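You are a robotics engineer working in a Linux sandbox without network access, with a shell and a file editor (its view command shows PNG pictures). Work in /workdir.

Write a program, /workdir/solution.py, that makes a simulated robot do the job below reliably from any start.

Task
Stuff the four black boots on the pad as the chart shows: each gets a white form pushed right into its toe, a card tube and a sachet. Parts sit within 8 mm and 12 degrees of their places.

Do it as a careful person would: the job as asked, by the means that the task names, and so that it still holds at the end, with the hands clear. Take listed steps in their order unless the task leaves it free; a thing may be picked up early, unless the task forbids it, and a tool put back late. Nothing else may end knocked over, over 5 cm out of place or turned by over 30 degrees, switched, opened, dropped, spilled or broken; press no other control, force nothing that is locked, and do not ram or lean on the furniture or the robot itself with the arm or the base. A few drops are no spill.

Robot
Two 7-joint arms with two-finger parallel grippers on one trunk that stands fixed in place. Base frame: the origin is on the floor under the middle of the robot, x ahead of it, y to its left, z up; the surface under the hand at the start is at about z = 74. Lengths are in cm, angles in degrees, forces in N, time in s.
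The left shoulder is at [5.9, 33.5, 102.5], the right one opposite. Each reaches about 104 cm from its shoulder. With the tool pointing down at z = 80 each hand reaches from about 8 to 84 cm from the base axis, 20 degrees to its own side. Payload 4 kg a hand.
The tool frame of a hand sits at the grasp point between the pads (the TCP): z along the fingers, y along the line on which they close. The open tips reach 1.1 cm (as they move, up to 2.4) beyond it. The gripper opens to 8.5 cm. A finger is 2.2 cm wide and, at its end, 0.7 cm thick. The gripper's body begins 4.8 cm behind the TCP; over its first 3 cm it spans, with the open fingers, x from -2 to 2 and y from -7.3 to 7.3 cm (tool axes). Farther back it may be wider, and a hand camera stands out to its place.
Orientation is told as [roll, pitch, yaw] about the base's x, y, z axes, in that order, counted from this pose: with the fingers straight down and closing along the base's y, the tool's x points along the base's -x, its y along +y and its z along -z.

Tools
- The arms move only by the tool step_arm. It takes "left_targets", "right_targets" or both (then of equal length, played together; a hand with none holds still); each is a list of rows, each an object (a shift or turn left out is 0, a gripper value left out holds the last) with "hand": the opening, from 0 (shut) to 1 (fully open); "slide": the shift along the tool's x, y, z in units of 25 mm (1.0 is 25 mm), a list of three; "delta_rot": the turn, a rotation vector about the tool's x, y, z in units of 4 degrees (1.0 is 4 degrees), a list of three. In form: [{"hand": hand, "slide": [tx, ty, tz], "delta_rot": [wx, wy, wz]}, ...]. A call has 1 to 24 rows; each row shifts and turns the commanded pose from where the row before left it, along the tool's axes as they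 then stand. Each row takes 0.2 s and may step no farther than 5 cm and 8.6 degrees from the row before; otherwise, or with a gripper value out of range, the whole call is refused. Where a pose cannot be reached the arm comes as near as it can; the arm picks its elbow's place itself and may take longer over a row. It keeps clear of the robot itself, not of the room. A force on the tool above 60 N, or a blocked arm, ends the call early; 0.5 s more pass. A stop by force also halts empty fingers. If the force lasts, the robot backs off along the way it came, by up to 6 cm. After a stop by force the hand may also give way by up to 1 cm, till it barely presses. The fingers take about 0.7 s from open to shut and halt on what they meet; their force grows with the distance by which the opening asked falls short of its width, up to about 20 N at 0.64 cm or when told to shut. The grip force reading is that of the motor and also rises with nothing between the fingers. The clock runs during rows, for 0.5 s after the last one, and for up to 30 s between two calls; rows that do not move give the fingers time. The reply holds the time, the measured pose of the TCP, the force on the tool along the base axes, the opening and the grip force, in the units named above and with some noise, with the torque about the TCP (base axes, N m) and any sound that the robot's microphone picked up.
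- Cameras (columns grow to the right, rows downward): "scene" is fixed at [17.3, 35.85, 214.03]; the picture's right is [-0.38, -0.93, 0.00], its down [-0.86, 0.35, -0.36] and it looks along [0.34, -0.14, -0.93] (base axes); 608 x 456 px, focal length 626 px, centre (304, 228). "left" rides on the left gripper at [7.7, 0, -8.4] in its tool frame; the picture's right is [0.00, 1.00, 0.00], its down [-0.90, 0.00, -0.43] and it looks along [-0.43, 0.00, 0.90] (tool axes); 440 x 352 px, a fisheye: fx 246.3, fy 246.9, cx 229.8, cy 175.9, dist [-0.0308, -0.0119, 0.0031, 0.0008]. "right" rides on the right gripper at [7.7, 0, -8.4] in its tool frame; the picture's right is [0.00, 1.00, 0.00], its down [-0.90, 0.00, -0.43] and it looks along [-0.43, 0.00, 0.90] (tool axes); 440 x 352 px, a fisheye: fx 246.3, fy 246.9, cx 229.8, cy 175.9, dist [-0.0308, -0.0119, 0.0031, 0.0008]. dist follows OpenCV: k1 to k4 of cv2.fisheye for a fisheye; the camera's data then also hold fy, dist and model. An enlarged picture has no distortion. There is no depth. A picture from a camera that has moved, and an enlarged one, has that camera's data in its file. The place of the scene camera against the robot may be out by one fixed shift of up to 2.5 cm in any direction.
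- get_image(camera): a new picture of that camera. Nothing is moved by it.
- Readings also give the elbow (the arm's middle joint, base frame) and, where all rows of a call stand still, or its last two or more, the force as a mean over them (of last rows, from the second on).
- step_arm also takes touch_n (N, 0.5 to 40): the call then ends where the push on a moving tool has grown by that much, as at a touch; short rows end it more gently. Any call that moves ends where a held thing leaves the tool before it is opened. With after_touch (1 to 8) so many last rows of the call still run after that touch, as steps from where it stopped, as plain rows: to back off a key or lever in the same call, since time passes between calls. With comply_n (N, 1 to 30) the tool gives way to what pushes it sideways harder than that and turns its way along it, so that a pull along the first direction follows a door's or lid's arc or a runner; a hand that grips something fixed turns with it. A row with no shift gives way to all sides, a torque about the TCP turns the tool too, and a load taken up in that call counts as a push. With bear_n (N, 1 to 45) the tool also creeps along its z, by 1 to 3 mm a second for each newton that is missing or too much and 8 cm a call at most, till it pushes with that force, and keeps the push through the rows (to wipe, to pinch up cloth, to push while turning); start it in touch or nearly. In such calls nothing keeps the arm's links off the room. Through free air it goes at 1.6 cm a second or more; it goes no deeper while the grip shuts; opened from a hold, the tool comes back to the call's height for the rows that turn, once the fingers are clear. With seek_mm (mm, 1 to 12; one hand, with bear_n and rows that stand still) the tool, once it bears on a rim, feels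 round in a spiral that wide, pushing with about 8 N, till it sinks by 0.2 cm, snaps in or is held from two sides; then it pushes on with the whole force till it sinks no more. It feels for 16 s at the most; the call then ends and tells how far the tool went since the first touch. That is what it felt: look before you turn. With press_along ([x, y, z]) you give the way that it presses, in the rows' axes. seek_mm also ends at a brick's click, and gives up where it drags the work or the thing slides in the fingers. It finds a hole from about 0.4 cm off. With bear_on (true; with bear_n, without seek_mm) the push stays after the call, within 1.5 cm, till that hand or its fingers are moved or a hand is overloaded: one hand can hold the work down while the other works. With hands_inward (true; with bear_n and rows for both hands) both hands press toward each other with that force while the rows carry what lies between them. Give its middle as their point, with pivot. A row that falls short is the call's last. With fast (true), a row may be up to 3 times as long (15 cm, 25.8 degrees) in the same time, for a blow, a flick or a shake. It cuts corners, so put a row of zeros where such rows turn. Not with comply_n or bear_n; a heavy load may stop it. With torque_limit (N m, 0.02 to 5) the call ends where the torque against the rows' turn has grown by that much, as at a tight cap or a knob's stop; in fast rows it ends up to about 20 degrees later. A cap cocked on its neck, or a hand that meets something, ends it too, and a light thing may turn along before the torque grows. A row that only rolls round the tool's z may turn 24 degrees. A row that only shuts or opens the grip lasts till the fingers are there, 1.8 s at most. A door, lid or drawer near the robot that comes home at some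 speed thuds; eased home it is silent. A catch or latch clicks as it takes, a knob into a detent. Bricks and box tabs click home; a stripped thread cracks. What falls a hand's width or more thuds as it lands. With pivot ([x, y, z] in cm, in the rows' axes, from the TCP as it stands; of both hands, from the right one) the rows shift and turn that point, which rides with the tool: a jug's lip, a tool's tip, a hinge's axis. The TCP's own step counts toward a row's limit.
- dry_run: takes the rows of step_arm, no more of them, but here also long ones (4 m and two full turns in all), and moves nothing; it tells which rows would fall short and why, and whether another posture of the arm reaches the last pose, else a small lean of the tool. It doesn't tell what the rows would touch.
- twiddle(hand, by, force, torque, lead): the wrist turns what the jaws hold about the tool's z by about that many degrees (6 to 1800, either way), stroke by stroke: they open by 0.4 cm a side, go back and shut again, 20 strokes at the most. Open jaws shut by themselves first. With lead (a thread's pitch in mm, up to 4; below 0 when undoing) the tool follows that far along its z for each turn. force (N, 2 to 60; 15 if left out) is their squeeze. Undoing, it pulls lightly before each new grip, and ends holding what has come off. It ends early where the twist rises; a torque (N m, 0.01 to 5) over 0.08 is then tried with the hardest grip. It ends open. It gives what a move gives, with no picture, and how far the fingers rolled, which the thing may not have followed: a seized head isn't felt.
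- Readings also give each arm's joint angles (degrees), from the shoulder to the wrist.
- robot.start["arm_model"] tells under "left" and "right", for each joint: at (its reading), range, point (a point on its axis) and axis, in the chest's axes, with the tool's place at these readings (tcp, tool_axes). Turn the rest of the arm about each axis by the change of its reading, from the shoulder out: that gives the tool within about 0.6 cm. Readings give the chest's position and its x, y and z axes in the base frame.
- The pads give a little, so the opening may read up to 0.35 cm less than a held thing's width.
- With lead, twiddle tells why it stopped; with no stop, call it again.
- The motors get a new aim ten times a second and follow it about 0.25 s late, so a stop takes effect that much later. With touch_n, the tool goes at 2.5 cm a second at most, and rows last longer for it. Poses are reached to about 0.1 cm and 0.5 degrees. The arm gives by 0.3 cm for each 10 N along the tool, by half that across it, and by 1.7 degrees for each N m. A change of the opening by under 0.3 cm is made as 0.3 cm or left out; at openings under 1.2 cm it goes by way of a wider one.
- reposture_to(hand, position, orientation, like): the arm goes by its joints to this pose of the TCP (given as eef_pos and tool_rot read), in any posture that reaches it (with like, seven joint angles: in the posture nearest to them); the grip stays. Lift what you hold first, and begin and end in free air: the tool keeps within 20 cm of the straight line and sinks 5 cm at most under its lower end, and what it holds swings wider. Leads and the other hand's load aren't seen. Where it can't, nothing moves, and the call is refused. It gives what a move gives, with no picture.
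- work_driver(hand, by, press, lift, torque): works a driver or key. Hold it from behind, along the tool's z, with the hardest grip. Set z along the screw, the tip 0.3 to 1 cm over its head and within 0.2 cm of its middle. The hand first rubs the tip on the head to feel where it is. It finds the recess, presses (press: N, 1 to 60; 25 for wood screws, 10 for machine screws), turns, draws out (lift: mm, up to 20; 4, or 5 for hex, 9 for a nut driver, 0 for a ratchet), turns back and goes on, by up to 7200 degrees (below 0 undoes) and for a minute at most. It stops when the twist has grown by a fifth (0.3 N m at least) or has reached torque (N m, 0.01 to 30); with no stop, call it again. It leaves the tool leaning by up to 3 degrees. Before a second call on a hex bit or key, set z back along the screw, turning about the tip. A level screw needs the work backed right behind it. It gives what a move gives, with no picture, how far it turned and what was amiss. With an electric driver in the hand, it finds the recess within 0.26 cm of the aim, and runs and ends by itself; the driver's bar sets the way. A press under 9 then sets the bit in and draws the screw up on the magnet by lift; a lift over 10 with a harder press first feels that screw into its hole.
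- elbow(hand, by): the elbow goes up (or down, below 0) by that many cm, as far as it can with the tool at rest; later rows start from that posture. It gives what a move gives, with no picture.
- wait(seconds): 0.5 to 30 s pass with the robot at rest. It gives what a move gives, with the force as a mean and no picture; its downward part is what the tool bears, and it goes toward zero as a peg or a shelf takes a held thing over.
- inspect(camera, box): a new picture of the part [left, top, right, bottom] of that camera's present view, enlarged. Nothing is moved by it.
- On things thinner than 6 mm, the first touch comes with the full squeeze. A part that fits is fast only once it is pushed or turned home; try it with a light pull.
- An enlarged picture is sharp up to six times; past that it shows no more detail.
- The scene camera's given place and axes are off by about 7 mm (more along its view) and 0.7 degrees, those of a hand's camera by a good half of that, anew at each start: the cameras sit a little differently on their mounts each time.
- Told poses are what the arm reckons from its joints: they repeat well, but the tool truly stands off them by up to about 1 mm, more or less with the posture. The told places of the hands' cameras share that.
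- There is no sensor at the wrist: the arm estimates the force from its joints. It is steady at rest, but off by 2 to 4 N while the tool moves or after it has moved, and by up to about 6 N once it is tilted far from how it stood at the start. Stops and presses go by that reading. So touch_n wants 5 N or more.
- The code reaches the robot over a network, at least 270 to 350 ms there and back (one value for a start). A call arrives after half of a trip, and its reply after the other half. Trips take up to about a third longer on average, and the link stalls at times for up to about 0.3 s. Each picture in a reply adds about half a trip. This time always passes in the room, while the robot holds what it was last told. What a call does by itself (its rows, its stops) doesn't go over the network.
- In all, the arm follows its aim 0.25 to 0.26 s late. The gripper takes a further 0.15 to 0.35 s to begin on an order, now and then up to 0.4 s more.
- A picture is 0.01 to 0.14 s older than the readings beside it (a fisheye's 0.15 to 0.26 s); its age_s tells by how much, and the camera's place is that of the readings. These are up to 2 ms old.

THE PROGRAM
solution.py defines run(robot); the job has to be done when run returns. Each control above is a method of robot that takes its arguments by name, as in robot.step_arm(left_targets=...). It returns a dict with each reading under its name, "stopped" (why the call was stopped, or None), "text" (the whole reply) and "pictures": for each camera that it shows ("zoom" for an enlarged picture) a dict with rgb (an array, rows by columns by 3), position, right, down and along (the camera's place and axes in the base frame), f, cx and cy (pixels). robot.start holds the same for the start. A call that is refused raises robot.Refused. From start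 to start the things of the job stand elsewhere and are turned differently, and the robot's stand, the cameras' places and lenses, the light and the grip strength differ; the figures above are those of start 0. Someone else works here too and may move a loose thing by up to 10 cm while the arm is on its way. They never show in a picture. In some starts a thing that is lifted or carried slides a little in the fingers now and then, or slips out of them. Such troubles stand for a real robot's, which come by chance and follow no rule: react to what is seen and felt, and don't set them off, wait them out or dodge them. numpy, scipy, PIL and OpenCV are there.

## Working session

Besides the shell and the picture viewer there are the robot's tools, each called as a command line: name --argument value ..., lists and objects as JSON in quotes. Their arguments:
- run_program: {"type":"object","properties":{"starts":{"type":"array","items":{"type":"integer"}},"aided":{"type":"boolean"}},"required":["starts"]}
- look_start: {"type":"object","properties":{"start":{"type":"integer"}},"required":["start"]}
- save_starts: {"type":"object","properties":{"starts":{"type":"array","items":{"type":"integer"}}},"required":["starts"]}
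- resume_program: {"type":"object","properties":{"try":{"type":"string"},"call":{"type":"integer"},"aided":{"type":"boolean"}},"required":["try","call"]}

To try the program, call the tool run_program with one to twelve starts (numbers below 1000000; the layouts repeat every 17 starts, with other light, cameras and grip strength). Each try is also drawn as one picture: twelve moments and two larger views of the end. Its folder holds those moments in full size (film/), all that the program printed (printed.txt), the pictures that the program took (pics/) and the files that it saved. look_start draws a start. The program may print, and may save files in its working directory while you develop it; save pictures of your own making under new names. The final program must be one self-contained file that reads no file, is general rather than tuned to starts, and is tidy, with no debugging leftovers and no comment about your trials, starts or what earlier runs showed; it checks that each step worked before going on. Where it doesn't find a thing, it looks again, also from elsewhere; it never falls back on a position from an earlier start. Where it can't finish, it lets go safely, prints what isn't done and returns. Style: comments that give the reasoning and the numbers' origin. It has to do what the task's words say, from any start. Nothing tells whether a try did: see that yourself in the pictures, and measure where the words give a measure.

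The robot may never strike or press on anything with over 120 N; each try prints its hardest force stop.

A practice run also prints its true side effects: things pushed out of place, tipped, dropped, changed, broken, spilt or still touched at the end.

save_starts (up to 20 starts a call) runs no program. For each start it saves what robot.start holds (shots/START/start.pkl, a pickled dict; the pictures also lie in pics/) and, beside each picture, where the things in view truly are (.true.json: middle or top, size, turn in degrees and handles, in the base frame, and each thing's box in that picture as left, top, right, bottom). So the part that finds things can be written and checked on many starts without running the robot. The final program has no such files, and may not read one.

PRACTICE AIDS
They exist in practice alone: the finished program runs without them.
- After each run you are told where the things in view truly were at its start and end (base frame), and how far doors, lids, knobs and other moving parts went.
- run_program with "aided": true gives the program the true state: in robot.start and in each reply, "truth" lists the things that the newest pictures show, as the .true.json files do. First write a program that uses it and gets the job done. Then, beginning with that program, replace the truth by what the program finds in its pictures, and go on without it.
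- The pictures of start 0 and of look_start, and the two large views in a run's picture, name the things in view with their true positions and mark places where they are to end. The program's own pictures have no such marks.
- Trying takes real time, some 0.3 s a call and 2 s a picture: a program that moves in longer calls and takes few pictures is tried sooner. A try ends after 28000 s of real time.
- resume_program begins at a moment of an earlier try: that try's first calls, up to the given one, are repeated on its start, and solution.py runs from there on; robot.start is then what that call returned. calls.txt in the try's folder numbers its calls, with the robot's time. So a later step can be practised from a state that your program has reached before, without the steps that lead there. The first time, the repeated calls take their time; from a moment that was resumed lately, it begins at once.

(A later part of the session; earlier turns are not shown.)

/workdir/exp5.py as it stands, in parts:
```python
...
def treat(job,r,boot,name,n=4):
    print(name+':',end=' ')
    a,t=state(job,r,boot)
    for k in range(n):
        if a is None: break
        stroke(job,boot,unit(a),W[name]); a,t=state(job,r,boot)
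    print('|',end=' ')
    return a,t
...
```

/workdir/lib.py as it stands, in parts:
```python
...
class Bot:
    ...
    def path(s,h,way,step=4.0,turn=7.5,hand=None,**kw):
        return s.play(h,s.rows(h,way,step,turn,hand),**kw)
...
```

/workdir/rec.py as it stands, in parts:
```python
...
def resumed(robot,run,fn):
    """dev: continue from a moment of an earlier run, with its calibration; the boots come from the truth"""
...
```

```bash
cd /workdir && cat exp5.py; echo ------; cat rec.py; echo ------; cat t79.py; echo -----; cat stub_moved.py; echo ----; cat build.sh
```

```text
"""dev: sachets are let go askew, then stood up by one of several strokes"""
import sys; sys.path.insert(0,'/workdir')
import numpy as np
from rec import drive
from final import *
import final as F
def state(job,r,boot):
    boot.tube=boot.see_tube(job.inspect(boot)); z=job.working.zoom(put(boot.tube.pose,4.5*Z)); a=boot.sachet_lean(z)
    H=boot.pose@HEEL; T=[e for e in r.log if e['truth'] and e['name']=='get_image'][-1]['truth']
    S=[t for t in T if 'sachet' in t['name'] and norm(t['centre']-H[:3,3])<7]
    tilt=min(S[0]['tilt'],180-S[0]['tilt']) if S else -1
    b=norm((inv(boot.mark)@boot.pose)[:2,3]); high=boot.tube.pose[2,3]-HEEL[2,3]>0.6
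    r.say('STATE',a,S[:1],(inv(H)@boot.tube.pose)[:3,3])
    print(f"{tilt}{'' if a is None else '*'}{'H' if high else ''}{f'(B{b:.1f})' if b>0.45 else ''}",end=' ')
    return a,tilt
def stroke(job,boot,aside,corners,n=10):
    ahead = np.cross(aside, Z) * np.sign(np.cross(aside, Z) @ boot.pose[:3, 0])
    c=[a*ahead+b*aside+z*Z for a,b,z in corners]
    job.shift_tube(boot, np.vstack([np.linspace(a, b, n) for a, b in zip(c, c[1:])]))
def upset(job,boot,s):
    c=[0.15*Z]+[boot.pose[:3,:3]@(w,s*a,z) for w,a,z in [(0,-0.7,4),(0.8,-0.7,4),(0.8,0.75,4),(0.8,0.75,4),(0.3,0.2,4),(0.2,0,0.2),(0,0,0.15)]]
    job.shift_tube(boot,np.vstack([np.linspace(a,b,n+1)[1:] for a,b,n in zip(c,c[1:],(5,2,1,2,2,3,1))]))
W=dict(
A=[(0,0,.15),(.95,0,2.8),(1.15,0,.15),(.4,0,.15),(-.15,0,2.8),(-.2,0,.15)],
B=[(0,0,.1),(.2,.7,.1),(.2,0,.15),(.95,0,2.8),(1.15,0,.15),(.4,0,.15),(-.15,0,2.8),(-.2,0,.15)],
D=[(0,0,.1),(.2,.7,.1),(.3,-.5,1),(.95,-.4,2.8),(1.15,-.2,.15),(.4,0,.15),(-.15,0,2.8),(-.2,0,.15)],
)
def treat(job,r,boot,name,n=4):
    print(name+':',end=' ')
    a,t=state(job,r,boot)
    for k in range(n):
        if a is None: break
        stroke(job,boot,unit(a),W[name]); a,t=state(job,r,boot)
    print('|',end=' ')
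    return a,t
def run_with(robot,names,seed=0):
    def go(job,r):
        rng=np.random.default_rng(seed+int(robot.start['pictures']['scene']['rgb'].astype(int).sum()))
        job.persist(job.take_stock)
        for b in job.boots:
            if not job.persist(job.tube_step,b): return
        plan=job.plan
        def plan2(things,grips,*a):
            arm,thing,M=plan(things,grips,*a)
            if thing.name=='sachet':
                S=M@inv(thing.grip.pose)@shift(z=2.5)
                M=S@shift(0,rng.uniform(-.2,.2),0)@spin(rng.choice((-1,1))*rng.uniform(5,12)*X)@inv(S)@M
            return arm,thing,M
        job.plan=plan2
        for b in job.boots[::-1]:
            def once(b):
                job.tube_step(b); job.bring_sachet(b); return True
            job.persist(once,b)
        k=int(rng.integers(9)); print(f'[{r.n}]',end=' ')
        for i,b in enumerate(job.boots):
            try: treat(job,r,b,names[(i+k)%len(names)])
            except Trouble as e: print(e)
        print()
    drive(robot,go)
------
"""dev only: wraps the robot, keeps every picture with its truth and readings, logs to log.txt"""
import pickle, numpy as np, traceback, time, sys
class Rec:
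    def __init__(s,robot):
        s._r=robot; s.start=robot.start; s.Refused=robot.Refused; s.log=[]; s.n=0; s.tag=''; s.last=robot.start; s.truth=robot.start.get('truth'); s.f=open('log.txt','w')
    def say(s,*a): print(f'[{s.n}]',*a,file=s.f,flush=True)
    def __getattr__(s,name):
        f=getattr(s._r,name)
        def call(**kw):
            s.n+=1
            try: r=f(**kw)
            except s.Refused as e: s.say(f'{name} REFUSED {e}'); raise
            fr=sys._getframe(1); names=[]
            while fr:
                if fr.f_code.co_filename.endswith('final.py') and fr.f_code.co_name not in ('look','run','look_at','<listcomp>','move','travel','finds_way','follow','persist','look_from','look_aslant'): names.append(fr.f_code.co_name)
                fr=fr.f_back
            tag='.'.join(names[::-1][-2:]) or s.tag
            if name=='reposture_to': s.say('reposture', s.last[kw['hand']+'_joint angles'],r[kw['hand']+'_joint angles'])
            if 'left_eef_pos' in r: s.last=r
            if r.get('stopped'): s.say(f'{tag} stopped: {r["stopped"][:90]}')
            if name=='dry_run' and 'short' in r['text']: s.say(f'{tag} dry: {r["text"][:160]}')
            if 'text' in r and name!='dry_run':
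                extra=[l for l in r['text'].split('\n') if 'times; it has' not in l and not l.startswith(('t:','head pan','left_','right_','chest','left joints','right joints','taken','every row','stopped'))]
                if extra: s.say(f'{tag} said: {extra}')
            e=dict(n=s.n,name=name,tag=tag,kw={k:v for k,v in kw.items() if 'targets' not in k},read={k:v for k,v in s.last.items() if k not in('pictures','text','truth','arm_model')},truth=r.get('truth') if r.get('pictures') else None,pics=r.get('pictures'))
            if e['truth']: s.truth=e['truth']
            s.log.append(e); return r
        return call
    def dump(s,**kw): pickle.dump(dict(start=s.start,log=s.log,**kw),open('rec.pkl','wb'))
def drive(robot,fn=None):
    import final as F
    np.set_printoptions(suppress=True,precision=2,linewidth=200)
    r=Rec(robot); t=time.process_time()
    def both(*a): print(f'[{r.n}]',*a); r.say('PRINT',*a)
    F.print=both
    def near(thing):
        name={'boot':'black boot','rack':'none'}.get(thing.name,thing.name); c=F.put(thing.pose,{'boot':(0,0,84),'form':(0,0,4.9)}.get(thing.name,thing.middle))
        T=[x for x in r.truth or [] if name in x['name']]
        if not T: return ''
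        x=min(T,key=lambda x:F.norm(c-x['centre'])); return f"err {(c-x['centre'])[:2]} yaw {x['yaw']} tilt {x['tilt']}"
    def wrap(cls,name,after):
        f=getattr(cls,name)
        def g(self,*a,**k):
            out=f(self,*a,**k); after(self,out,*a); return out
        setattr(cls,name,g)
    wrap(F.Thing,'refit',lambda s,o,*a: sys._getframe(2).f_code.co_name not in('spot','inspect') and r.say('refit',s.name,f'{s.score:.2f}',s.centre,round(F.heading(s.pose),1),near(s)))
    wrap(F.Boot,'sharpen',lambda s,o,*a: r.say('boot',f'{s.score:.2f}',s.centre,round(F.heading(s.pose),1),near(s)))
    wrap(F.Boot,'tongue',lambda s,o,*a: r.say('tongue',o and round(o,2)))
    wrap(F.Boot,'see_tube',lambda b,o,v: r.say('tube_in',o and (F.inv(b.pose@F.HEEL)@o.pose)[:3,3],o and near(o)))
    wrap(F.Boot,'sachet_lean',lambda b,o,v: r.say('sachet_lean',o)); wrap(F.Boot,'has_sachet',lambda b,o,v: r.say('has_sachet',o))
    wrap(F.Job,'shift_tube',lambda s,o,b,*a: r.say('SHIFTED',len(a)))
    wrap(F.Job,'on_mark',lambda s,o,b: o or r.say('PUTBACK'))
    wrap(F.Job,'check_hold',lambda s,o,arm,*a: r.say('hold',f'{arm.load.score:.2f}',F.put(arm.load.in_hand,arm.load.middle),'gap',arm.gap,near(type(arm.load)(arm.pose@arm.load.in_hand))))
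    wrap(F.Job,'take',lambda s,o,arm,th,*a: r.say('took',th.name,arm.side,'gap',arm.gap,'tilt',round(np.degrees(np.arccos(min(1,-arm.pose[2,2]))))))
    wrap(F.Job,'rummage',lambda s,o,*a: r.say('rummage',a[0],*[f'{x.name}{x.centre.round(1)}{x.score:.2f}{x.pose[2,:3]}' for x in o]))
    wrap(F.Job,'take_stock',lambda s,o: r.say('stock',*[f'{x.name}{x.centre[:2].round()}{x.score:.2f}' for x in s.boots+s.loose]))
    job=F.Job(r)
    try: fn(job,r) if fn else job.run()
    except Exception: print(traceback.format_exc()[-900:])
    finally:
        try: judge(r,F)
        except Exception: r.say(traceback.format_exc()[-600:])
        r.dump(cal={a.side:a.calibration for a in job.arms}); print('cpu',round(time.process_time()-t),'calls',r.n,'t',r.last['t'])

def judge(r,F):
    T=r.get_image(camera='scene').get('truth')
    if not T: return
    B0=[t for t in r.start['truth'] if 'black boot' in t['name']]
    for b,b0 in zip([t for t in T if 'black boot' in t['name']],B0):
        B=F.flat(*b['centre'][:2],0,b['yaw']); out=f"JUDGE boot {F.norm(np.subtract(b['centre'],b0['centre'])):.1f} {b['yaw']-b0['yaw']:.0f}"
        for name,at in (('form',(3.9,0,81.4)),('tube',(-8,0,85.85)),('sachet',(-8,0,80.4))):
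            c=[(F.put(F.inv(B),t['centre'])-at,t) for t in T if name in t['name']]; d,t=min(c,key=lambda x:F.norm(x[0]))
            out+=f" | {name} "+(f"{d.round(1)} t{t['tilt']}" if F.norm(d)<6 else '-')
        r.say(out)

def resumed(robot,run,fn):
    """dev: continue from a moment of an earlier run, with its calibration; the boots come from the truth"""
    import ds,final as F
    R=ds.load(run)
    class P:
        def __getattr__(s,n): return getattr(robot,n)
    p=P(); p.start={**R['start'],**{k:v for k,v in robot.start.items() if k!='truth'}}
    if 'left_eef_pos' not in robot.start: p.start.update(robot.wait(seconds=0.5)); p.start['truth']=R['start']['truth']
    def go(job,r):
        for a in job.arms: a.calibration=R['cal'][a.side]
        job.boots=[F.Boot(F.flat(*t['centre'][:2],0,t['yaw'])) for t in R['start']['truth'] if 'black boot' in t['name']]
        x,y,_=job.boots[0].pose[:3,3]-job.boots[3].pose[:3,3]
        job.pad=F.flat(*np.mean([b.pose[:3,3] for b in job.boots],0),np.degrees(np.arctan2(-x,y)))
        for b in job.boots: b.mark=b.pose
        job.working=min(job.arms,key=lambda a:abs(a.pose[1,3]))
        fn(job,r)
    drive(p,go)

def saved_view(d,n,gap=8.5,cal=()):
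    import final as F, json, cv2, glob
    f=glob.glob(f'{d}/pics/{n:03d}_*.png')[0]; p=json.load(open(f[:-4]+'.json')); p['rgb']=cv2.imread(f)[...,::-1].copy()
    return F.View(p,gap,*cal)
def make_pkl(name):
    """dev: a rec.pkl (start and calibration only) for a run of the self-contained program; needs save_starts"""
    import final as F, glob, json
    d='/workdir/runs/'+name; st=name.split('start')[1]
    start=pickle.load(open(f'/workdir/shots/{st}/start.pkl','rb'))
    T=json.load(open(glob.glob(f'/workdir/shots/{st}/pics/*scene.true.json')[0])); start['truth']=T if isinstance(T,list) else T['things']
    cal={}
    for side in ('left','right'):
        ns=sorted(int(f.split('/')[-1][:3]) for f in glob.glob(f'{d}/pics/*_{side}.png'))[1:7]
        cal[side]=F.calibrate([saved_view(d,n) for n in ns])
    pickle.dump(dict(start=start,log=[],cal=cal),open(d+'/rec.pkl','wb'))
------
import pickle,numpy as np,re,sys
from final import *
from multiprocessing import Pool
C=pickle.load(open('rumset.pkl','rb')); CH=pickle.load(open('charts.pkl','rb'))
def one(c):
    name,n,p,pics,T=c; st=int(name.split('start')[1]); ch=CH[st%17]
    if put(inv(ch),np.r_[p[:2],0])[0]<-22: return ''
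    V=[View(pic,gap,*cal) for s,pic,gap,cal in pics]
    found=spot(Form,V,p,(16,16),Form.fallen)
    return ''.join(f"{name} {n} {put(inv(ch),f.centre).round(1)} {f.score:.2f}\n" for f in found if min([norm(put(f.pose,(0,0,4.9))-t['centre']) for t in T],default=99)>3)
if __name__=='__main__': print(len(C)); print(''.join(Pool(2).map(one,C,1)))
-----
import sys; sys.path.insert(0,'/workdir')
import numpy as np
from rec import drive
def run(robot):
    def go(job,r):
        import final as F
        rng=np.random.default_rng(int(abs(robot.start['pictures']['scene']['rgb'].astype(int).sum())))
        orig=job.approach; count={}
        when={k:rng.integers(0,3) for k in ('form','tube','sachet')}
        def approach(arm,thing,station,landmark):
            n=count[thing.name]=count.get(thing.name,-1)+1
            if n==when[thing.name]:
                group=[t for t in job.loose if t is thing or thing.name=='sachet' and t.name in('rack','sachet')]
                old=[t.pose for t in group]; c=F.shift(*(landmark or thing).centre)
                for _ in range(60):
                    a,d,yaw=rng.uniform(0,360),rng.uniform(3,10),rng.uniform(-25,25)
                    D=F.shift(d*F.cos(a),d*F.sin(a))@c@F.spin(yaw*F.Z)@F.inv(c)
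                    goal=D@thing.pose@thing.grip.pose
                    hull=D@(landmark or thing).pose
                    room=np.vstack([t.columns() for t in job.boots+job.loose if t not in group])
                    free=F.clearance([F.up(3,hull)],(landmark or thing).hull,room+(0,0,0,99),job.wall)>0.5
                    if free and job.merit(arm,[station(goal)],thing.grip.opening,job.columns(),0.5)>0 and arm.slack([goal]).min()>0:
                        for t in group: t.pose=D@t.pose
                        print(f'[{r.n}] MOVED',thing.name,round(d,1),round(a),round(yaw)); break
            return orig(arm,thing,station,landmark)
        job.approach=approach
        job.run()
    drive(robot,go)
----
#!/bin/sh
cd /workdir; cat src/[a-z]_*.py > final.py
```

```bash
cd /workdir && cat src/a_a_doc.py src/a_base.py src/b_arm.py
```

```text
"""Stuff four boots: a form into each toe, a card tube on each heel, a sachet down each tube.

Everything is found in the hand cameras' pictures, by fitting the things' outlines to the edges there. Each step
looks, acts on what it sees and looks again, until the look shows that it is done; so a slip, a miss or a thing
that has been moved only costs another round. Units: cm, degrees, N.

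From the top down: poses, the hand's outline, an arm, pictures, the things' shapes, the things, grips, the job.
"""
import contextlib
import copy
import itertools
from typing import NamedTuple

import cv2
import numpy as np
from scipy.interpolate import PchipInterpolator
from scipy.ndimage import gaussian_filter, map_coordinates
from scipy.optimize import least_squares
from scipy.spatial.transform import Rotation

TABLE = 74.0  # the height of its top, as told
X, Y, Z = np.eye(3)
YAWS = sorted(range(-165, 181, 15), key=abs)  # the least turn comes first and so wins a tie


class Trouble(Exception):
    """A step did not work out."""


class Lost(Trouble):
    """A step cannot be done, so trying again is of no use."""


def require(condition, complaint):
    if not condition:
        raise Trouble(complaint)


def first(choice):
    return choice[0]


# ---------------------------------------------------------------- poses (4 x 4, cm)

def pose(R=np.eye(3), p=(0, 0, 0)):
    M = np.eye(4)
    M[:3, :3], M[:3, 3] = R, p
    return M


def shift(x=0.0, y=0.0, z=0.0):
    return pose(p=(x, y, z))


def spin(rotvec):
    """A turn by a rotation vector in degrees."""
    return pose(Rotation.from_rotvec(rotvec, degrees=True).as_matrix())


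def flat(x, y, z, yaw):
    return shift(x, y, z) @ spin(yaw * Z)


def up(height, M):
    return shift(z=height) @ M


def turn_of(M):
    return Rotation.from_matrix(M[:3, :3]).as_rotvec(degrees=True)


def heading(M):
    return np.degrees(np.arctan2(M[1, 0], M[0, 0]))


def inv(M):
    return np.linalg.inv(M)


def put(M, points):
    """Points given in the frame M, in the frame that M is given in."""
    return np.asarray(points, float) @ M[:3, :3].T + M[:3, 3]


def norm(v):
    return np.linalg.norm(v, axis=-1)


def unit(v):
    return v / (norm(v)[..., None] + 1e-12)


def dot(a, b):
    return (a * b).sum(-1)


def cos(deg):
    return np.cos(np.radians(deg))


def sin(deg):
    return np.sin(np.radians(deg))


def acos(c):
    return np.degrees(np.arccos(np.clip(c, -1, 1)))


def axes_along(z, y):
    """Axes with this z, and a y as near to the given one as can be."""
    y = unit(y - dot(y, z) * z)
    return np.c_[np.cross(y, z), y, z]


def blend(A, B, s):
    """The pose at the fraction s of the way from A to B."""
    M = A @ spin(s * turn_of(inv(A) @ B))
    M[:3, 3] = (1 - s) * A[:3, 3] + s * B[:3, 3]
    return M


def subdivide(poses, step, angle):
    """The poses after the first, with more between them so that no stride exceeds step and angle."""
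    out = []
    for A, B in zip(poses, poses[1:]):
        D = inv(A) @ B
        n = max(1, int(np.ceil(max(norm(D[:3, 3]) / step, norm(turn_of(D)) / angle))))
        out += [blend(A, B, (i + 1) / n) for i in range(n)]
    return out


DOWN = spin(180 * Y)  # the tool at roll = pitch = yaw = 0; its camera is then on the robot's side


def pointing(azimuth, tilt):
    """The tool tilted from straight down toward the azimuth, the camera on its upper side."""
    return spin(azimuth * Z) @ spin(-tilt * Y) @ spin(180 * Z) @ DOWN


# ---------------------------------------------------------------- the hand and the room

OPEN = 8.5  # the widest gap, as told
CLEAR = 96.5  # carrying height of the lowest point: the boots' pull tabs end at 94.1


def tip_reach(gap):
    """How far the fingertips stand beyond the TCP: they swing on 5.7 cm links, 2.4 cm when shut."""
    return 2.4 - 5.68 + np.sqrt(5.7 ** 2 - (gap / 2 - 0.61) ** 2)


def hand_points(gap):
    """Points on the hand's outline in the tool frame, measured in pictures of the gripper."""
    g, r = gap / 2, tip_reach(gap)
    knee = 6.35 + 0.22 * g
    finger = [(1.1, g + 0.65, r), (1.1, g + 1.3, r - 1.1), (1.1, g + 1.3, r - 3.7), (1.95, g + 2.9, r - 4.7),
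              (1.4, knee, -6.6), (2.0, 4.2, -8.5), (3.0, 3.0, -14)]
    lines = [finger, [(1.1, g, r), (1.1, g, r - 3.7), (2.0, 1.0, -4.8), (2.0, 0, -4.8)]]
    points = [np.linspace(a, b, 5) * (sx, sy, 1) for line in lines for a, b in zip(line, line[1:])
              for sx in (-1, 1) for sy in (-1, 1)]
    points.append(list(itertools.product((-5.7, 4.5, 7, 9.7), (-2, 0, 2), (-7, -9.5, -12))))  # camera and its mount
    points.append([(5 * cos(a), 5 * sin(a), z) for a in range(0, 360, 45) for z in range(-36, -14, 3)])  # wrist
    return np.vstack(points)


def clearance(poses, points, columns, wall):
    """Least distance of points that ride on the poses from the table, the wall and columns (x, y, radius, top)."""
    P = np.vstack([put(M, points) for M in poses])
    least = min(P[:, 2].min() - TABLE, wall - P[:, 0].max())
    P = P[P[:, 2] < 104]  # the tallest column is the chart, up to 101
    if len(P):
        C = columns[((columns[:, :2] > P[:, :2].min(0) - 8) & (columns[:, :2] < P[:, :2].max(0) + 8)).all(1)]
        aside = np.hypot(P[:, None, 0] - C[:, 0], P[:, None, 1] - C[:, 1]) - C[:, 2]
        least = np.maximum(aside, P[:, None, 2] - C[:, 3]).min(initial=least)
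    return least


# ---------------------------------------------------------------- an arm

UPPER, FORE, WRIST = 42.1, 31.45, 31.0  # link lengths, from the arm model


class Arm:
    """An arm with its hand and camera: moves to poses in the base frame, and ways there that it can follow."""

    def __init__(self, robot, side):
        self.robot, self.side = robot, side
        joint = np.array(robot.start["arm_model"][side]["point"]) + robot.start["chest position"]
        self.shoulder = np.r_[joint[0, :2], joint[1, 2]]
        self.note(robot.start)
        self.aim = self.pose  # rows count from the commanded pose, so it is tracked here
        self.outward = 1 if side == "left" else -1
        self.calibration = ()
        self.load = self.view = None

    def note(self, reply):
        place, angles, self.gap, self.elbow, self.joints = (
            reply[f"{self.side}_{name}"] for name in ("eef_pos", "tool_rot", "finger_gap", "elbow", "joint angles"))
        self.pose = pose(Rotation.from_euler("xyz", angles, degrees=True).as_matrix(), place) @ DOWN
        self.stopped = reply["stopped"]

    def as_view(self, picture):
        # The camera's place is reckoned from the tool's, since it is the tool that has to meet what is seen.
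        return View({**picture, "position": put(self.pose, CAMERA[:3, 3])}, self.gap, *self.calibration)

    def look(self):
        self.view = self.as_view(self.robot.get_image(camera=self.side)["pictures"][self.side])
        return self.view

    def zoom(self, point):
        """The last view again, enlarged 5.5 times round a point."""
        u, v = self.view.project(point).round().astype(int).tolist()
        reply = self.robot.inspect(camera=self.side, box=[u - 40, v - 32, u + 40, v + 32])
        return self.as_view(reply["pictures"]["zoom"])

    def slack(self, poses, roll=True):
        """Degrees to spare at the tightest joint for each pose, with the elbow swung up to 45 degrees aside."""
        M = np.asarray(poses)[..., None, :, :]
        t = M[..., :3, 2]
        v = M[..., :3, 3] - WRIST * t - self.shoulder
        d, e = norm(v), unit(v)
        lift = acos((UPPER ** 2 + d ** 2 - FORE ** 2) / (2 * UPPER * d))[..., None]
        above = unit(Z - e * e[..., 2:])
        swing = np.arange(-45, 46, 15)[:, None]
        upper = cos(lift) * e + sin(lift) * (cos(swing) * above + sin(swing) * np.cross(e, above))
        fore = unit(v - UPPER * upper)
        bend = acos((d ** 2 - UPPER ** 2 - FORE ** 2) / (2 * UPPER * FORE))
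        # Joint 4 ends at 145 and loses its grip on the distance near 0, joint 6 ends at 117, joint 7 at 175.
        spare = np.minimum(np.minimum(bend - 20, 141 - bend), 113 - acos(dot(fore, t)))
        spare = np.where(d > UPPER + FORE, -20 - d + UPPER + FORE, spare)
        if roll:
            hinge = unit(np.cross(fore, t))
            hinge *= np.where(dot(hinge, np.cross(upper, fore)) < 0, -1, 1)[..., None]
            spare = np.minimum(spare, 168 - acos(-dot(hinge, M[..., :3, 1])))
        return (spare - 0.1 * abs(swing[:, 0])).max(-1)

    def rows(self, poses):
        """The steps from pose to pose, in the rows' units of 2.5 cm and 4 degrees."""
        steps = [inv(A) @ B for A, B in zip([self.aim] + poses, poses)]
        return [{"slide": list(D[:3, 3] / 2.5), "delta_rot": list(turn_of(D) / 4)} for D in steps]

    def move(self, *goals, step=4.0, angle=7.5, gap=None, **options):
        """Go through the goals in straight lines; False if the move was stopped."""
        poses = subdivide([self.aim, *goals], step, angle)
        for i in range(0, len(poses), 24):  # a call takes 24 rows
            part = poses[i:i + 24]
            rows = self.rows(part)
            if gap is not None:
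                rows[0]["hand"] = min(1.0, gap / OPEN)
            self.note(self.robot.step_arm(**{f"{self.side}_targets": rows}, **options))
            short = norm(self.pose[:3, 3] - part[-1][:3, 3]) > 1.5  # more than the arm gives under 40 N
            if self.stopped or short:
                self.aim = self.pose
                return False
            self.aim = blend(part[-1], self.pose, 0.3)  # bleeds off any error in the tracked aim
        return True

    def grip(self, gap):
        self.note(self.robot.step_arm(**{f"{self.side}_targets": [{"hand": min(1.0, gap / OPEN)}]}))

    def let_go(self, gap=None):
        self.grip(gap or self.load.grip.release)
        self.load = None

    def would_reach(self, poses):
        keep = np.unique(np.linspace(0, len(poses) - 1, 24).round().astype(int))
        try:
            reply = self.robot.dry_run(**{f"{self.side}_targets": self.rows([poses[i] for i in keep])})
        except self.robot.Refused:
            return False
        return "fall short" not in reply["text"]

    def within_reach(self, M, spare=0):
        """The pose, slid toward or away from the shoulder by as little as brings it within reach."""
        out = unit((M[:3, 3] - WRIST * M[:3, 2] - self.shoulder) * (1, 1, 0))
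        tries = np.repeat(M[None], 61, 0)
        tries[:, :3, 3] += np.array(sorted(range(-40, 21), key=abs))[:, None] * out
        return tries[np.argmax(self.slack(tries, roll=False) >= spare)]

    def route(self, A, B, body, extra_turn=0):
        """Two legs: up from A till the body is above everything and across; then down to B."""
        def raised(M):
            return up(max(0, CLEAR - put(M, body)[:, 2].min()), M)

        axis = np.cross(A[:3, 2], B[:3, 2])
        swing = unit(axis) * np.degrees(np.arctan2(norm(axis), A[:3, 2] @ B[:3, 2]))
        twist = turn_of(inv(spin(swing) @ A) @ B)[2]
        twist -= extra_turn * np.sign(twist)
        a, b = raised(A)[:3, 3], raised(B)[:3, 3]
        n = int(max(norm(b - a) / 4, np.hypot(norm(swing), twist) / 7.5)) + 2
        across = [raised(pose((spin(s * swing) @ A @ spin(s * twist * Z))[:3, :3], a + s * (b - a)))
                  for s in np.linspace(0, 1, n)]
        # The pose at the top comes twice: the arm follows a row late and would otherwise cut that corner.
        over = [self.within_reach(M) for M in subdivide([A, across[0]], 3, 7.5) + across]
        down = [self.within_reach(M) for M in subdivide([across[-1], B], 3, 7.5)[:-1]]
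        return (over, down + [B]) if down else (over + [B],)

    @property
    def turned_over(self):
        """Whether the wrist is twisted half round and bent backward. It then soon runs into its limits."""
        return abs(self.joints[4]) > 90 and self.joints[5] < -15

    def unwind(self, goal):
        """Go by the joints to high above the goal, into a posture with the shoulder and the wrist unwound."""
        def high(M):
            return self.within_reach(up(max(0, 117 - M[2, 3]), M))  # it may sink by 5 and swing a load of 16

        self.move(high(self.aim))
        if self.turned_over:
            # reposture_to may refuse the way out of that, so rows turn the wrist's three joints back. The tool
            # swings out ahead in this, so the wrist is first drawn in, away from the wall.
            self.move(shift(*((38, self.shoulder[1]) - put(self.aim, -WRIST * Z)[:2])) @ self.aim)
            twist, bend, roll = np.multiply(self.joints[4:], (self.outward, 1, self.outward))
            wrist = shift(*put(self.aim, -WRIST * Z))
            fore = unit(wrist[:3, 3] - self.elbow)
            hinge = unit(np.cross(self.aim[:3, 2], fore))
            if self.turned_over and wrist[0, 3] < 42:
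                self.move(*[high(wrist @ spin(-s * twist * fore) @ spin(s * (60 - bend) * hinge) @ inv(wrist)
                                 @ self.aim @ spin(-s * roll * Z)) for s in np.linspace(0, 1, 24)])
        M = high(goal)
        angles = Rotation.from_matrix((M @ inv(DOWN))[:3, :3]).as_euler("xyz", degrees=True)
        x, y, _ = M[:3, 3] - self.shoulder
        like = [-self.outward * np.degrees(np.arctan2(y, x)), 20, 0, 60, 0, 100, 0]  # the elbow up, toward the tool
        with contextlib.suppress(self.robot.Refused):
            self.note(self.robot.reposture_to(hand=self.side, position=list(M[:3, 3]), orientation=list(angles),
                                              like=like))
        self.aim = self.pose

    def finds_way(self, goal, gap=None, then=()):
        """A way over the top of everything to a posture from which the poses in then are in reach too, or None."""
        body = hand_points(self.gap if gap is None else gap)
        if self.load:
            body = np.vstack([body, put(self.load.in_hand, self.load.hull)])
        ahead = shift(42, self.shoulder[1]) @ pointing(0, 0)  # the upper arm is upright there, so it unwinds freely
        # A shoulder that has swung over the top goes on toward joint 1's end, where reposture_to finds no way out.
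        wound_up = self.turned_over or abs(self.joints[0]) > 100 and self.joints[1] < -30
        for start in (ahead, goal) if wound_up and not self.load else (None, ahead, goal):
            if start is not None:
                self.unwind(start)
            for extra_turn in (0, 360):
                way = self.route(self.aim, goal, body, extra_turn)
                if self.would_reach(sum(way, []) + subdivide([goal, *then], 3, 7.5)):
                    return way

    def follow(self, way, gap=None):
        for leg in way:
            if not self.move(*leg, step=4.6, angle=8.2, gap=gap):  # a row may be 5 cm and 8.6 degrees long
                return False
            if self.elbow[0] > 20 and self.elbow[2] < 116:  # over the table: it must not come down to the chart's top
                self.note(self.robot.elbow(hand=self.side, by=20))
        return True

    def travel(self, goal, gap=None, then=()):
        """Go to the goal over the top of everything; False if the move was stopped."""
        way = self.finds_way(goal, gap, then)
        require(way, f"the {self.side} arm finds no way to {goal[:3, 3].round()}")
        return self.follow(way, gap)

    def park(self):
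        """Out to its own side, elbow and all."""
        rest = shift(42, 66 * self.outward, 117) @ pointing(40 * self.outward, 10)
        self.travel(rest, None if self.load else OPEN)
        self.unwind(rest)
```

```bash
cd /workdir && grep -v refit runs/076_start14/log.txt | awk -F'[][]' '$2>=490 && $2<=570' | cut -c1-200; tail -8 runs/076_start14/log.txt | cut -c1-220
```

```text
[492] rummage [46.03 -8.75 76.  ] rack[36.8 -7.9 76. ]0.74[0. 0. 1.]
[497] reposture [-28.8, 17.3, 21.9, 64.6, -8.1, 89.4, 8.5] [-37.6, 17.1, 8.3, 64.4, -3.4, 88.9, 5.0]
[500] boot 0.83 [41.96 33.89 91.  ] 0.2 err [ 0.11 -0.19] yaw 0.0 tilt 0
[500] tube_in [-0.19  0.05  0.01] err [ 0.02 -0.07] yaw -154.0 tilt 1
[501] has_sachet False
[505] reposture [-36.6, 17.1, 10.0, 64.2, -4.1, 89.1, 5.7] [-36.6, 17.1, 10.0, 64.2, -4.1, 89.1, 5.7]
[513] reposture [-38.0, 17.0, 7.7, 64.4, -3.1, 88.9, 5.2] [-37.9, 17.2, 7.7, 64.2, -3.1, 88.9, 5.1]
[521] took sachet left gap 0.78 tilt 0
[524] tube_in [-0.22  0.06 -0.06] err [-0.01 -0.05] yaw -154.0 tilt 1
[527] let_go.grip said: ['heard: thud']
[531] boot 0.75 [42.01 33.93 91.  ] 0.2 err [ 0.16 -0.14] yaw 0.0 tilt 0
[531] tube_in [-0.23  0.05  0.07] err [ 0.03 -0.02] yaw -154.0 tilt 1
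[532] has_sachet True
[532] sachet_lean [-0.19  1.34  0.01]
[537] took tube left gap 5.42 tilt 8
[543] SHIFTED 1
[546] boot 0.76 [41.97 33.86 91.  ] 0.2 err [ 0.12 -0.21] yaw 0.0 tilt 0
[546] tube_in [-0.22 -0.    0.09] err [ 0.   -0.05] yaw -154.0 tilt 1
[547] has_sachet True
[547] sachet_lean [ 0.09  1.35 -0.  ]
[552] took tube left gap 5.49 tilt 8
[558] SHIFTED 1
[561] boot 0.72 [41.99 33.88 91.  ] 0.3 err [ 0.24 -0.09] yaw 0.0 tilt 0
[561] tube_in [0.02 0.02 0.84] err [-0.02  0.1 ] yaw -157.0 tilt 1
[562] has_sachet True
[562] sachet_lean None
[565] boot 0.78 [41.88 45.23 91.  ] -0.2 err [ 0.13 -0.  ] yaw 0.0 tilt 0
[565] tube_in [-0.11  0.08  0.08] err [0.03 0.01] yaw -70.0 tilt 1
[566] has_sachet False
[601] has_sachet True
[601] sachet_lean None
[605] reposture [-65.0, 20.8, -36.2, 62.8, 13.5, 90.2, -7.3] [-38.6, 17.1, 6.7, 64.2, -2.9, 88.9, 4.8]
[605] PRINT Not done: boot 2 from the left, its tube stands high.
[606] JUDGE boot 0.0 0 | form - | tube [ 0.   0.  -0.1] t2 | sachet [ 0.3  0.1 -0.1] t2
[606] JUDGE boot 0.1 0 | form - | tube [ 0.3 -0.2  0.7] t1 | sachet [ 0.4 -0.6 -2.3] t90
[606] JUDGE boot 0.0 0 | form [-0.1  0.   0. ] t3 | tube [ 0.   0.  -0.1] t2 | sachet -
[606] JUDGE boot 0.1 0 | form [-0.1 -0.1  0. ] t3 | tube [ 0.  -0.1 -0.1] t1 | sachet [ 0.2 -0.1 -0.1] t2
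```

```bash
cd /workdir && cat runs/076_start12/printed.txt | cut -c1-200; grep -v refit runs/076_start12/log.txt | grep -E "rummage|PRINT|took|stock" | cut -c1-260 | head -40
```

```text
[73] MOVED form 7.5 43 8
[77] Trouble: the form is not where it was.
[199] Trouble: the form is not between the fingers.
[234] Trouble: the right arm finds no way to [25. 40. 88.].
[270] Trouble: the right arm finds no way to [25. 37. 88.].
[306] Trouble: the right arm finds no way to [25. 38. 88.].
[342] Trouble: the right arm finds no way to [25. 36. 87.].
[380] Trouble: the right arm finds no way to [25. 40. 88.].
[416] Trouble: the right arm finds no way to [25. 38. 88.].
[452] Trouble: the right arm finds no way to [25. 37. 88.].
[488] Trouble: the right arm finds no way to [25. 36. 87.].
[536] Trouble: the right arm finds no way to [30. 43. 91.].
[565] MOVED tube 5.6 122 8
[569] Trouble: the tube is not where it was.
[666] MOVED sachet 4.0 24 13
[670] Trouble: the rack is not where it was.
[786] Not done: boot 4 from the left, from the form on.
cpu 419 calls 787 t 1764.5
[70] stock boot[39. 31.]0.76 boot[39. 19.]0.83 boot[39.  5.]0.80 boot[39. -6.]0.78 chart[76. 15.]0.95 tube[ 59. -21.]0.79 tube[ 74. -15.]0.79 tube[ 49. -28.]0.76 tube[ 55. -38.]0.74 rack[ 37. -24.]0.76 form[60. 56.]0.59 form[55. 43.]0.59 form[36. 55.]0.56 form
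[77] PRINT Trouble: the form is not where it was.
[96] rummage [41.16 60.15 77.  ] form[55.4 42.9 77. ]0.67[0. 0. 1.] form[35.7 54.9 77. ]0.54[0. 0. 1.] form[36.8 43.6 75.6]0.46[-0.29  0.05 -0.96]
[107] took form left gap 0.69 tilt 57
[138] took form left gap 0.69 tilt 56
[169] took form left gap 0.69 tilt 56
[199] PRINT Trouble: the form is not between the fingers.
[202] rummage.would_reach dry: left hand would fall short: row 13, 14, 15, 16, 17, 18, 19, 20, 21, 22, 23, 24 (row 13: joint 6, 7 at its end (1 is at the shoulder); short by 0.2 cm and 9.0 de
[217] rummage [36.01 43.31 75.58] form[37.6 42.1 77. ]0.52[0. 0. 1.]
[234] PRINT Trouble: the right arm finds no way to [25. 40. 88.].
[253] rummage [37.57 42.14 77.  ] form[37.6 42.2 77. ]0.50[0. 0. 1.]
[270] PRINT Trouble: the right arm finds no way to [25. 37. 88.].
[289] rummage [37.65 42.2  77.  ] form[37.6 42.2 77. ]0.51[0. 0. 1.]
[306] PRINT Trouble: the right arm finds no way to [25. 38. 88.].
[325] rummage [37.65 42.16 77.  ] form[37.7 42.1 77. ]0.49[0. 0. 1.]
[342] PRINT Trouble: the right arm finds no way to [25. 36. 87.].
[363] rummage [37.65 42.13 77.  ] form[37.6 42.2 77. ]0.50[0. 0. 1.]
[380] PRINT Trouble: the right arm finds no way to [25. 40. 88.].
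[399] rummage [37.65 42.2  77.  ] form[37.6 42.2 77. ]0.52[0. 0. 1.]
[416] PRINT Trouble: the right arm finds no way to [25. 38. 88.].
[435] rummage [37.64 42.17 77.  ] form[37.7 42.2 77. ]0.50[0. 0. 1.]
[452] PRINT Trouble: the right arm finds no way to [25. 37. 88.].
[471] rummage [37.67 42.22 77.  ] form[37.7 42.2 77. ]0.52[0. 0. 1.]
[488] PRINT Trouble: the right arm finds no way to [25. 36. 87.].
[509] rummage [37.66 42.15 77.  ] form[37.6 42.1 77. ]0.49[0. 0. 1.]
[526] took form right gap 0.72 tilt 69
[536] PRINT Trouble: the right arm finds no way to [30. 43. 91.].
[562] rummage [37.46 42.55 77.  ] form[37.6 42.4 77. ]0.53[0. 0. 1.]
[569] PRINT Trouble: the tube is not where it was.
[588] recover.rummage said: ['right hand out of reach, approached as far as the arm can: row 1']
[589] rummage [ 55.86 -16.71  82.  ] tube[ 48.9 -27.7  82. ]0.68[0. 0. 1.] tube[ 74.2 -15.1  82. ]0.75[0. 0. 1.] tube[ 58.8 -21.4  82. ]0.70[0. 0. 1.] tube[ 55.2 -37.4  82. ]0.68[0. 0. 1.]
[602] took tube right gap 5.43 tilt 30
[624] took tube right gap 5.49 tilt 10
[646] took tube right gap 5.52 tilt 10
[670] PRINT Trouble: the rack is not where it was.
[686] rummage.would_reach dry: right hand would fall short: row 16, 17, 18, 19, 20, 21 (row 16: joint 1, 6 at its end (1 is at the shoulder); short by 0.4 cm and 2.0 degrees; another posture 
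[687] rummage.would_reach dry: right hand would fall short: row 12, 13, 14 (row 12: joint 7 at its end (1 is at the shoulder); short by 9.2 cm and 13.0 degrees; another posture of the arm rea
[693] rummage [ 40.54 -21.96  76.  ] rack[ 36.9 -23.6  76. ]0.64[0. 0. 1.]
[713] took sachet left gap 0.75 tilt 0
[736] took sachet left gap 0.75 tilt 0
```

```bash
cd /workdir && ls runs/076_start14/ && grep -n "" runs/076_start14/calls.txt | sed -n 528,536p && cat > exp6.py <<'EOF'
import sys; sys.path.insert(0,'/workdir')
import rec, exp5
def run_with(robot,name):
    def fn(job,r):
        job.working=job.left
        exp5.treat(job,r,job.boots[1],name)
    rec.resumed(robot,'76.14',fn)
EOF
cat > solution.py <<'EOF'
import sys; sys.path.insert(0,'/workdir')
import exp6
def run(robot): exp6.run_with(robot,'B')
EOF
```

```text
calls.txt
film
film.png
log.txt
pics
printed.txt
rec.pkl
solution.py
528:528 1186.7 s dry_run
529:529 1189.8 s step_arm
530:530 1190.2 s get_image
531:531 1191.0 s inspect
532:532 1192.7 s dry_run
533:533 1195.2 s step_arm
534:534 1197.8 s step_arm
535:535 1200.0 s step_arm
536:536 1201.2 s step_arm
```

resume_program --try "076_start14" --call 531 --aided true

```text
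start 14: the program ran to its end; ended at 1196 s after 5 calls; force stops 0; side effects: none; picture: runs/078_start14/film.png
truly, at the start (base frame, cm): marked boot pad middle [48.7, 27.0, 74.2], turned -90.0 degrees; left black boot middle [48.6, 45.2, 84.2], turned 0.0 degrees; right black boot middle [48.6, 34.1, 84.2], turned 0.0 degrees; left black boot middle [48.7, 20.0, 84.2], turned 0.0 degrees; right black boot middle [48.7, 8.9, 84.2], turned 0.0 degrees; white shoe form middle [35.7, 57.8, 78.9], turned 0.0 degrees; card tube middle [51.5, -6.6, 82.0], turned -69.0 degrees; silica gel sachet middle [34.6, -4.1, 77.1], turned -95.0 degrees; white shoe form middle [35.9, 72.5, 78.9], turned 1.0 degrees; card tube middle [48.0, -21.8, 82.0], turned -1.0 degrees; silica gel sachet middle [34.0, -11.3, 77.1], turned -95.0 degrees; white shoe form middle [56.3, 58.3, 78.9], turned -4.0 degrees; card tube middle [78.4, 1.9, 82.0], turned 159.0 degrees; silica gel sachet middle [39.6, -4.5, 77.1], turned -95.0 degrees; white shoe form middle [62.2, 70.7, 78.9], turned 9.0 degrees; card tube middle [65.3, -4.3, 82.0], turned -170.0 degrees
truly, at the end (base frame, cm): marked boot pad middle [48.8, 27.0, 74.2], turned -90.0 degrees; left black boot middle [48.6, 45.2, 84.2], turned 0.0 degrees; right black boot middle [48.7, 34.1, 84.2], turned 0.0 degrees; left black boot middle [48.7, 20.0, 84.2], turned 0.0 degrees; right black boot middle [48.7, 8.9, 84.2], turned 0.0 degrees; white shoe form middle [52.8, 45.1, 81.4], turned -2.0 degrees; card tube middle [40.5, 45.3, 85.7], turned -70.0 degrees; white shoe form middle [52.4, 34.0, 81.4], turned 1.0 degrees; card tube middle [40.8, 19.9, 85.7], turned 30.0 degrees; silica gel sachet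 middle [40.8, 34.0, 80.3], turned -179.0 degrees; white shoe form middle [52.5, 20.0, 81.4], turned 0.0 degrees; card tube middle [40.6, 8.7, 85.7], turned 134.0 degrees; white shoe form middle [52.5, 8.7, 81.4], turned 1.0 degrees; card tube middle [40.5, 34.0, 85.7], turned -154.0 degrees; silica gel sachet middle [39.0, -11.7, 77.1], turned -95.0 degrees; left sole middle [47.5, -50.9, 76.7], turned 0.0 degrees
B: 1 | cpu 1 calls 5 t 1193.4
```

```bash
cd /workdir && cp fallback6.py solution.py && cat src/d_view.py | sed -n 95,260p; cat ds.py | head -30
```

```text
def pulp_colour(glare, *sides):
    """How much more like pulp the tones inside an outline are than those outside it, from -1 to 1.

    Blue less red is -1 to 4 on the table, as the light's colour changes over it; so the table just outside sets the
    level. A form lies 3 to 6.5 above that, the chart over 9. Where glare takes its colour, it is still lighter than
    the shadow round it.
    """
    red, green, blue = np.moveaxis(sides, -1, 0)
    level = np.median((blue - red)[1], -1, keepdims=True).clip(-1, 4)
    inside, outside = np.interp(blue - red - level, (0, 2, 7, 9.5), (0, 1, 1, 0)) * np.interp(green, (120, 150), (0, 1))
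    return np.where(glare, np.clip((green[0] - green[1]) / 8, -1, 1), inside - outside)


def outline(points, side, cue, along=None):
    """Edge elements at the points of a curve."""
    points = np.asarray(points, float)
    along = np.gradient(points, axis=0) if along is None else along
    return np.stack(np.broadcast_arrays(points, unit(along), side, cue), 1)


def segment(a, b, side, cue, n=6):
    """Edge elements on the line from a to b."""
    return outline(np.linspace(a, b, n + 2)[1:-1], side, cue, np.subtract(b, a))


def carried(M, edges):
    """The outline of a thing at the pose M."""
    out = edges.copy()
    out[:, :3] = edges[:, :3] @ M[:3, :3].T
    out[:, 0] += M[:3, 3]
    return out


def seen_as(shape, M, view):
    """shape(eye) gives the outline that an eye sees, both in the thing's own frame."""
    return shape(put(inv(M), view.eye))


def in_picture(view, edges):
    """The elements' pixels, and unit steps along them and across them toward their cue's side."""
    point, along, side, _ = edges.transpose(1, 0, 2)
    at = view.project(point)
    along = unit(view.project(point + 0.05 * along) - at)
    across = along[:, ::-1] * (1, -1)
    return at, along, across * np.where(dot(view.project(point + 0.1 * side) - at, across) < 0, -1, 1)[:, None]


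def contrast(view, cue, a, b, along=np.zeros((1, 1, 2))):
    """How far the tones at the pixels a differ from those at b as the cues say (elements by rows)."""
    step = np.mean([view.sample(a + d) - view.sample(b + d) for d in along], 0)
    either = ~cue.any(1)[:, None] | (cue == BLUER).all(1)[:, None] & pick(view.glare, a)
    return np.where(either, abs(step.mean(-1)), dot(step, cue[:, None])) * (view.shows(a) & view.shows(b))


def find_edges(view, edges, reach):
    """For each element the nearest clear edge in the picture: its normal, its pixel and a weight (0: none)."""
    at, along, across = in_picture(view, edges)
    offsets = np.arange(-reach, reach + 0.1, 0.5)
    a, b = (at[:, None] + (offsets + k)[:, None] * across[:, None] for k in (1, -1))
    found = contrast(view, edges[:, 3], a, b, [k * along[:, None] for k in (-1.5, 0, 1.5)])
    before, peak, after, offsets = found[:, :-2], found[:, 1:-1], found[:, 2:], offsets[1:-1]
    weight = np.where((peak >= before) & (peak > after) & (peak > 1.5), peak / (abs(peak) + 6), 0)  # grain: up to 1.5
    best = (weight * np.exp(-0.7 * (offsets / reach) ** 2)).argmax(1)
    before, peak, after, weight = (a[np.arange(len(best)), best] for a in (before, peak, after, weight))
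    offset = offsets[best] + 0.25 * np.clip((after - before) / (2 * peak - before - after + 1e-6), -1, 1)
    return across, at + offset[:, None] * across, weight * view.shows(at)


def search(shape, views, attitudes, middle, extent, step, colour):
    """Slide a shape over a grid round the middle (x, y) in each attitude. Gives (score, pose), the best first."""
    grid = np.array(list(itertools.product(*(np.arange(-e, e + 0.01, step) for e in extent), [0]))) + (*middle[:2], 0)
    blocks = np.unique((grid - grid[0]) // 12, axis=0, return_inverse=True)[1].ravel()  # an outline holds over 12 cm
    total, count = np.zeros((2, len(attitudes), len(grid)))
    for (k, A), view, block in itertools.product(enumerate(attitudes), views, range(blocks.max() + 1)):
        spots = grid[blocks == block]
        edges = carried(A, seen_as(shape, shift(*spots.mean(0)) @ A, view))
        edges = edges[edges[:, 3].any(1) & (norm(edges[:, 2]) > 0.25)]
        edges = edges[::1 + len(edges) // 45]
        if len(edges):
            a, b = (view.project(spots[:, None] + edges[:, 0] + sign * edges[:, 2]) for sign in (1, -1))
            shown, glare, a, b = view.shows(a) & view.shows(b), pick(view.glare, a), view.sample(a), view.sample(b)
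            agrees = colour(glare, a, b) if colour else np.clip(dot(a - b, edges[:, 3]) / 4, -1, 1)
            worth = 0.03 + unit(view.eye - spots - edges[:, 0].mean(0))[:, 2] ** 8  # from above, less is hidden
            total[k, blocks == block] += worth * (shown * agrees).mean(1)
            count[k, blocks == block] += worth * shown.mean(1)
    scores = total / (count + 0.06)  # a glimpse counts for less than a full view
    found, best = [], scores.max(0)
    while best.max() > 0.1 and len(found) < 12:
        i = best.argmax()
        found.append((best[i], shift(*grid[i]) @ attitudes[scores[:, i].argmax()]))
        best[norm(grid - grid[i]) < 4] = 0
    return found


def fit(shape, views, guess, spread, pivot):
    """Move a shape's outline onto the edges in the views. Gives its pose and how well it then matches.

    spread says how far the thing may be from the guess, in cm along and degrees about the pivot's axes.
    """
    scale, rest = np.diag(spread)[np.nonzero(spread)], inv(pivot) @ guess

    def placed(x):
        change, M = x @ scale, np.tile(np.eye(4), (*x.shape[:-1], 1, 1))
        M[..., :3, :3], M[..., :3, 3] = Rotation.from_rotvec(change[..., 3:], degrees=True).as_matrix(), change[..., :3]
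        return pivot @ M @ rest

    def outlines(M):
        seen = [(view, seen_as(shape, M, view)) for view in views]
        return [(view, edges) for view, edges in seen if len(edges)]

    def settle(x):
        for reach in (5, 3, 2):  # pixels
            M = placed(x)
            seen = [(view, edges[:, 0], *find_edges(view, carried(M, edges), reach)) for view, edges in outlines(M)]

            def misses(dx):
                M = placed(x + dx)
                return np.concatenate([weight * dot(view.project(put(M, points)) - pixels, across)
                                       for view, points, across, pixels, weight in seen] + [0.4 * (x + dx)])

            x = x + least_squares(misses, 0 * x, loss="cauchy", f_scale=reach / 6, max_nfev=10).x
        return placed(x), match(shape, views, placed(x))

    # Shadows and seams give false edges, so the whole range is tried roughly before the best places are settled.
    tries = np.random.default_rng(0).uniform(-1.2, 1.2, (min(3000, 40 ** len(scale)), len(scale)))
    poses, rough = placed(tries), np.zeros(len(tries))
    for view, edges in outlines(guess):
        edges = edges[::1 + len(edges) // 70]
        across = 2 * in_picture(view, carried(guess, edges))[2][:, None]
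        at = view.project((poses[:, :3, :3] @ edges[:, 0].T + poses[:, :3, 3:]).transpose(2, 0, 1))
        found = contrast(view, edges[:, 3], at + across, at - across)
        rough += (found / (abs(found) + 10)).mean(0)
    starts = [0 * tries[0]]
    for _ in range(3):
        starts.append(tries[rough.argmax()])
        rough[norm(tries - starts[-1]) < 0.35] = -9
    return max(map(settle, starts), key=lambda result: result[1])


def match(shape, views, M):
    """How well the pictures bear out the shape at this pose, from 0 to 1."""
    scores = []
    for view in views:
        edges = carried(M, seen_as(shape, M, view))
        if len(edges):
            across, pixels, weight = find_edges(view, edges, 2.5)
            at = view.project(edges[:, 0])
            scores += list((np.minimum(2 * weight, 1) * np.exp(-dot(at - pixels, across) ** 2 / 2))[view.shows(at)])
    return sum(scores) / max(len(scores), 16)


def pad_edges():
    """The edges of the open hand's pads as its own camera sees them, in the tool frame."""
    face, tip = 4.26, tip_reach(OPEN)
    inner, outer, root = face + 0.11, face + 0.635, tip - 3.74  # the light plate behind the dark rubber
    edges = np.vstack([segment((1.1, inner, tip - 0.3), (1.1, inner, root), Y, LIGHTER, 8),
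                       segment((1.1, outer, tip - 1.4), (1.1, outer, root), -Y, LIGHTER),
                       segment((1.1, inner, root), (1.1, outer, root), Z, LIGHTER, 4),
                       segment((-1.1, face, tip - 0.3), (-1.1, face, root), -X, LIGHTER, 8),
                       segment((1, face, tip), (-1, face, tip), Z, LIGHTER)])
    return np.vstack([edges, carried(np.diag([1, -1, 1, 1]), edges)])


def matched_rays(views):
import pickle,cv2,numpy as np,glob,sys
def load(run):
    """run: '13' or '13.2' (run 13, start 2)"""
    run,_,st=str(run).partition('.')
    d=sorted(glob.glob(f'/workdir/runs/{int(run):03d}_start{st or "*"}'))[0]; R=pickle.load(open(d+'/rec.pkl','rb')); R['dir']=d; return R
def pics(R,tag=None,ns=None):
    out=[]
    for e in R['log']:
        if e['pics'] and (tag is None or e['tag'].startswith(tag)) and (ns is None or e['n'] in ns):
            for k,p in e['pics'].items(): out.append(dict(p,n=e['n'],tag=e['tag'],truth=e['truth'],read=e['read'],side=e['kw'].get('camera'),key=k))
    return out
def sheet(ims,labels,out='v/a.png',cols=4,sc=1.0,g=0.7):
    L=[]
    for im,l in zip(ims,labels):
        im=(255*(im/255.)**g).astype(np.uint8)
        if sc!=1: im=cv2.resize(im,None,fx=sc,fy=sc,interpolation=cv2.INTER_CUBIC if sc>1 else cv2.INTER_AREA)
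        im=np.ascontiguousarray(im[...,::-1]); cv2.putText(im,l,(3,14),0,0.5,(0,255,255),1); L.append(im)
    H=max(i.shape[0] for i in L);W=max(i.shape[1] for i in L); M=np.zeros(((len(L)+cols-1)//cols*H,cols*W,3),np.uint8)
    for k,i in enumerate(L): M[k//cols*H:k//cols*H+i.shape[0],k%cols*W:k%cols*W+i.shape[1]]=i
    cv2.imwrite('/workdir/'+out,M)
if __name__=='__main__':
    P=[]; a=sys.argv[2]
    for run in sys.argv[1].split(','):
        R=load(run)
        if a[0].isdigit():
            ns=set()
            for part in a.split(','):
                lo,_,hi=part.partition('-'); ns|=set(range(int(lo),int(hi or lo)+1))
            Q=pics(R,ns=ns)
        else:
```

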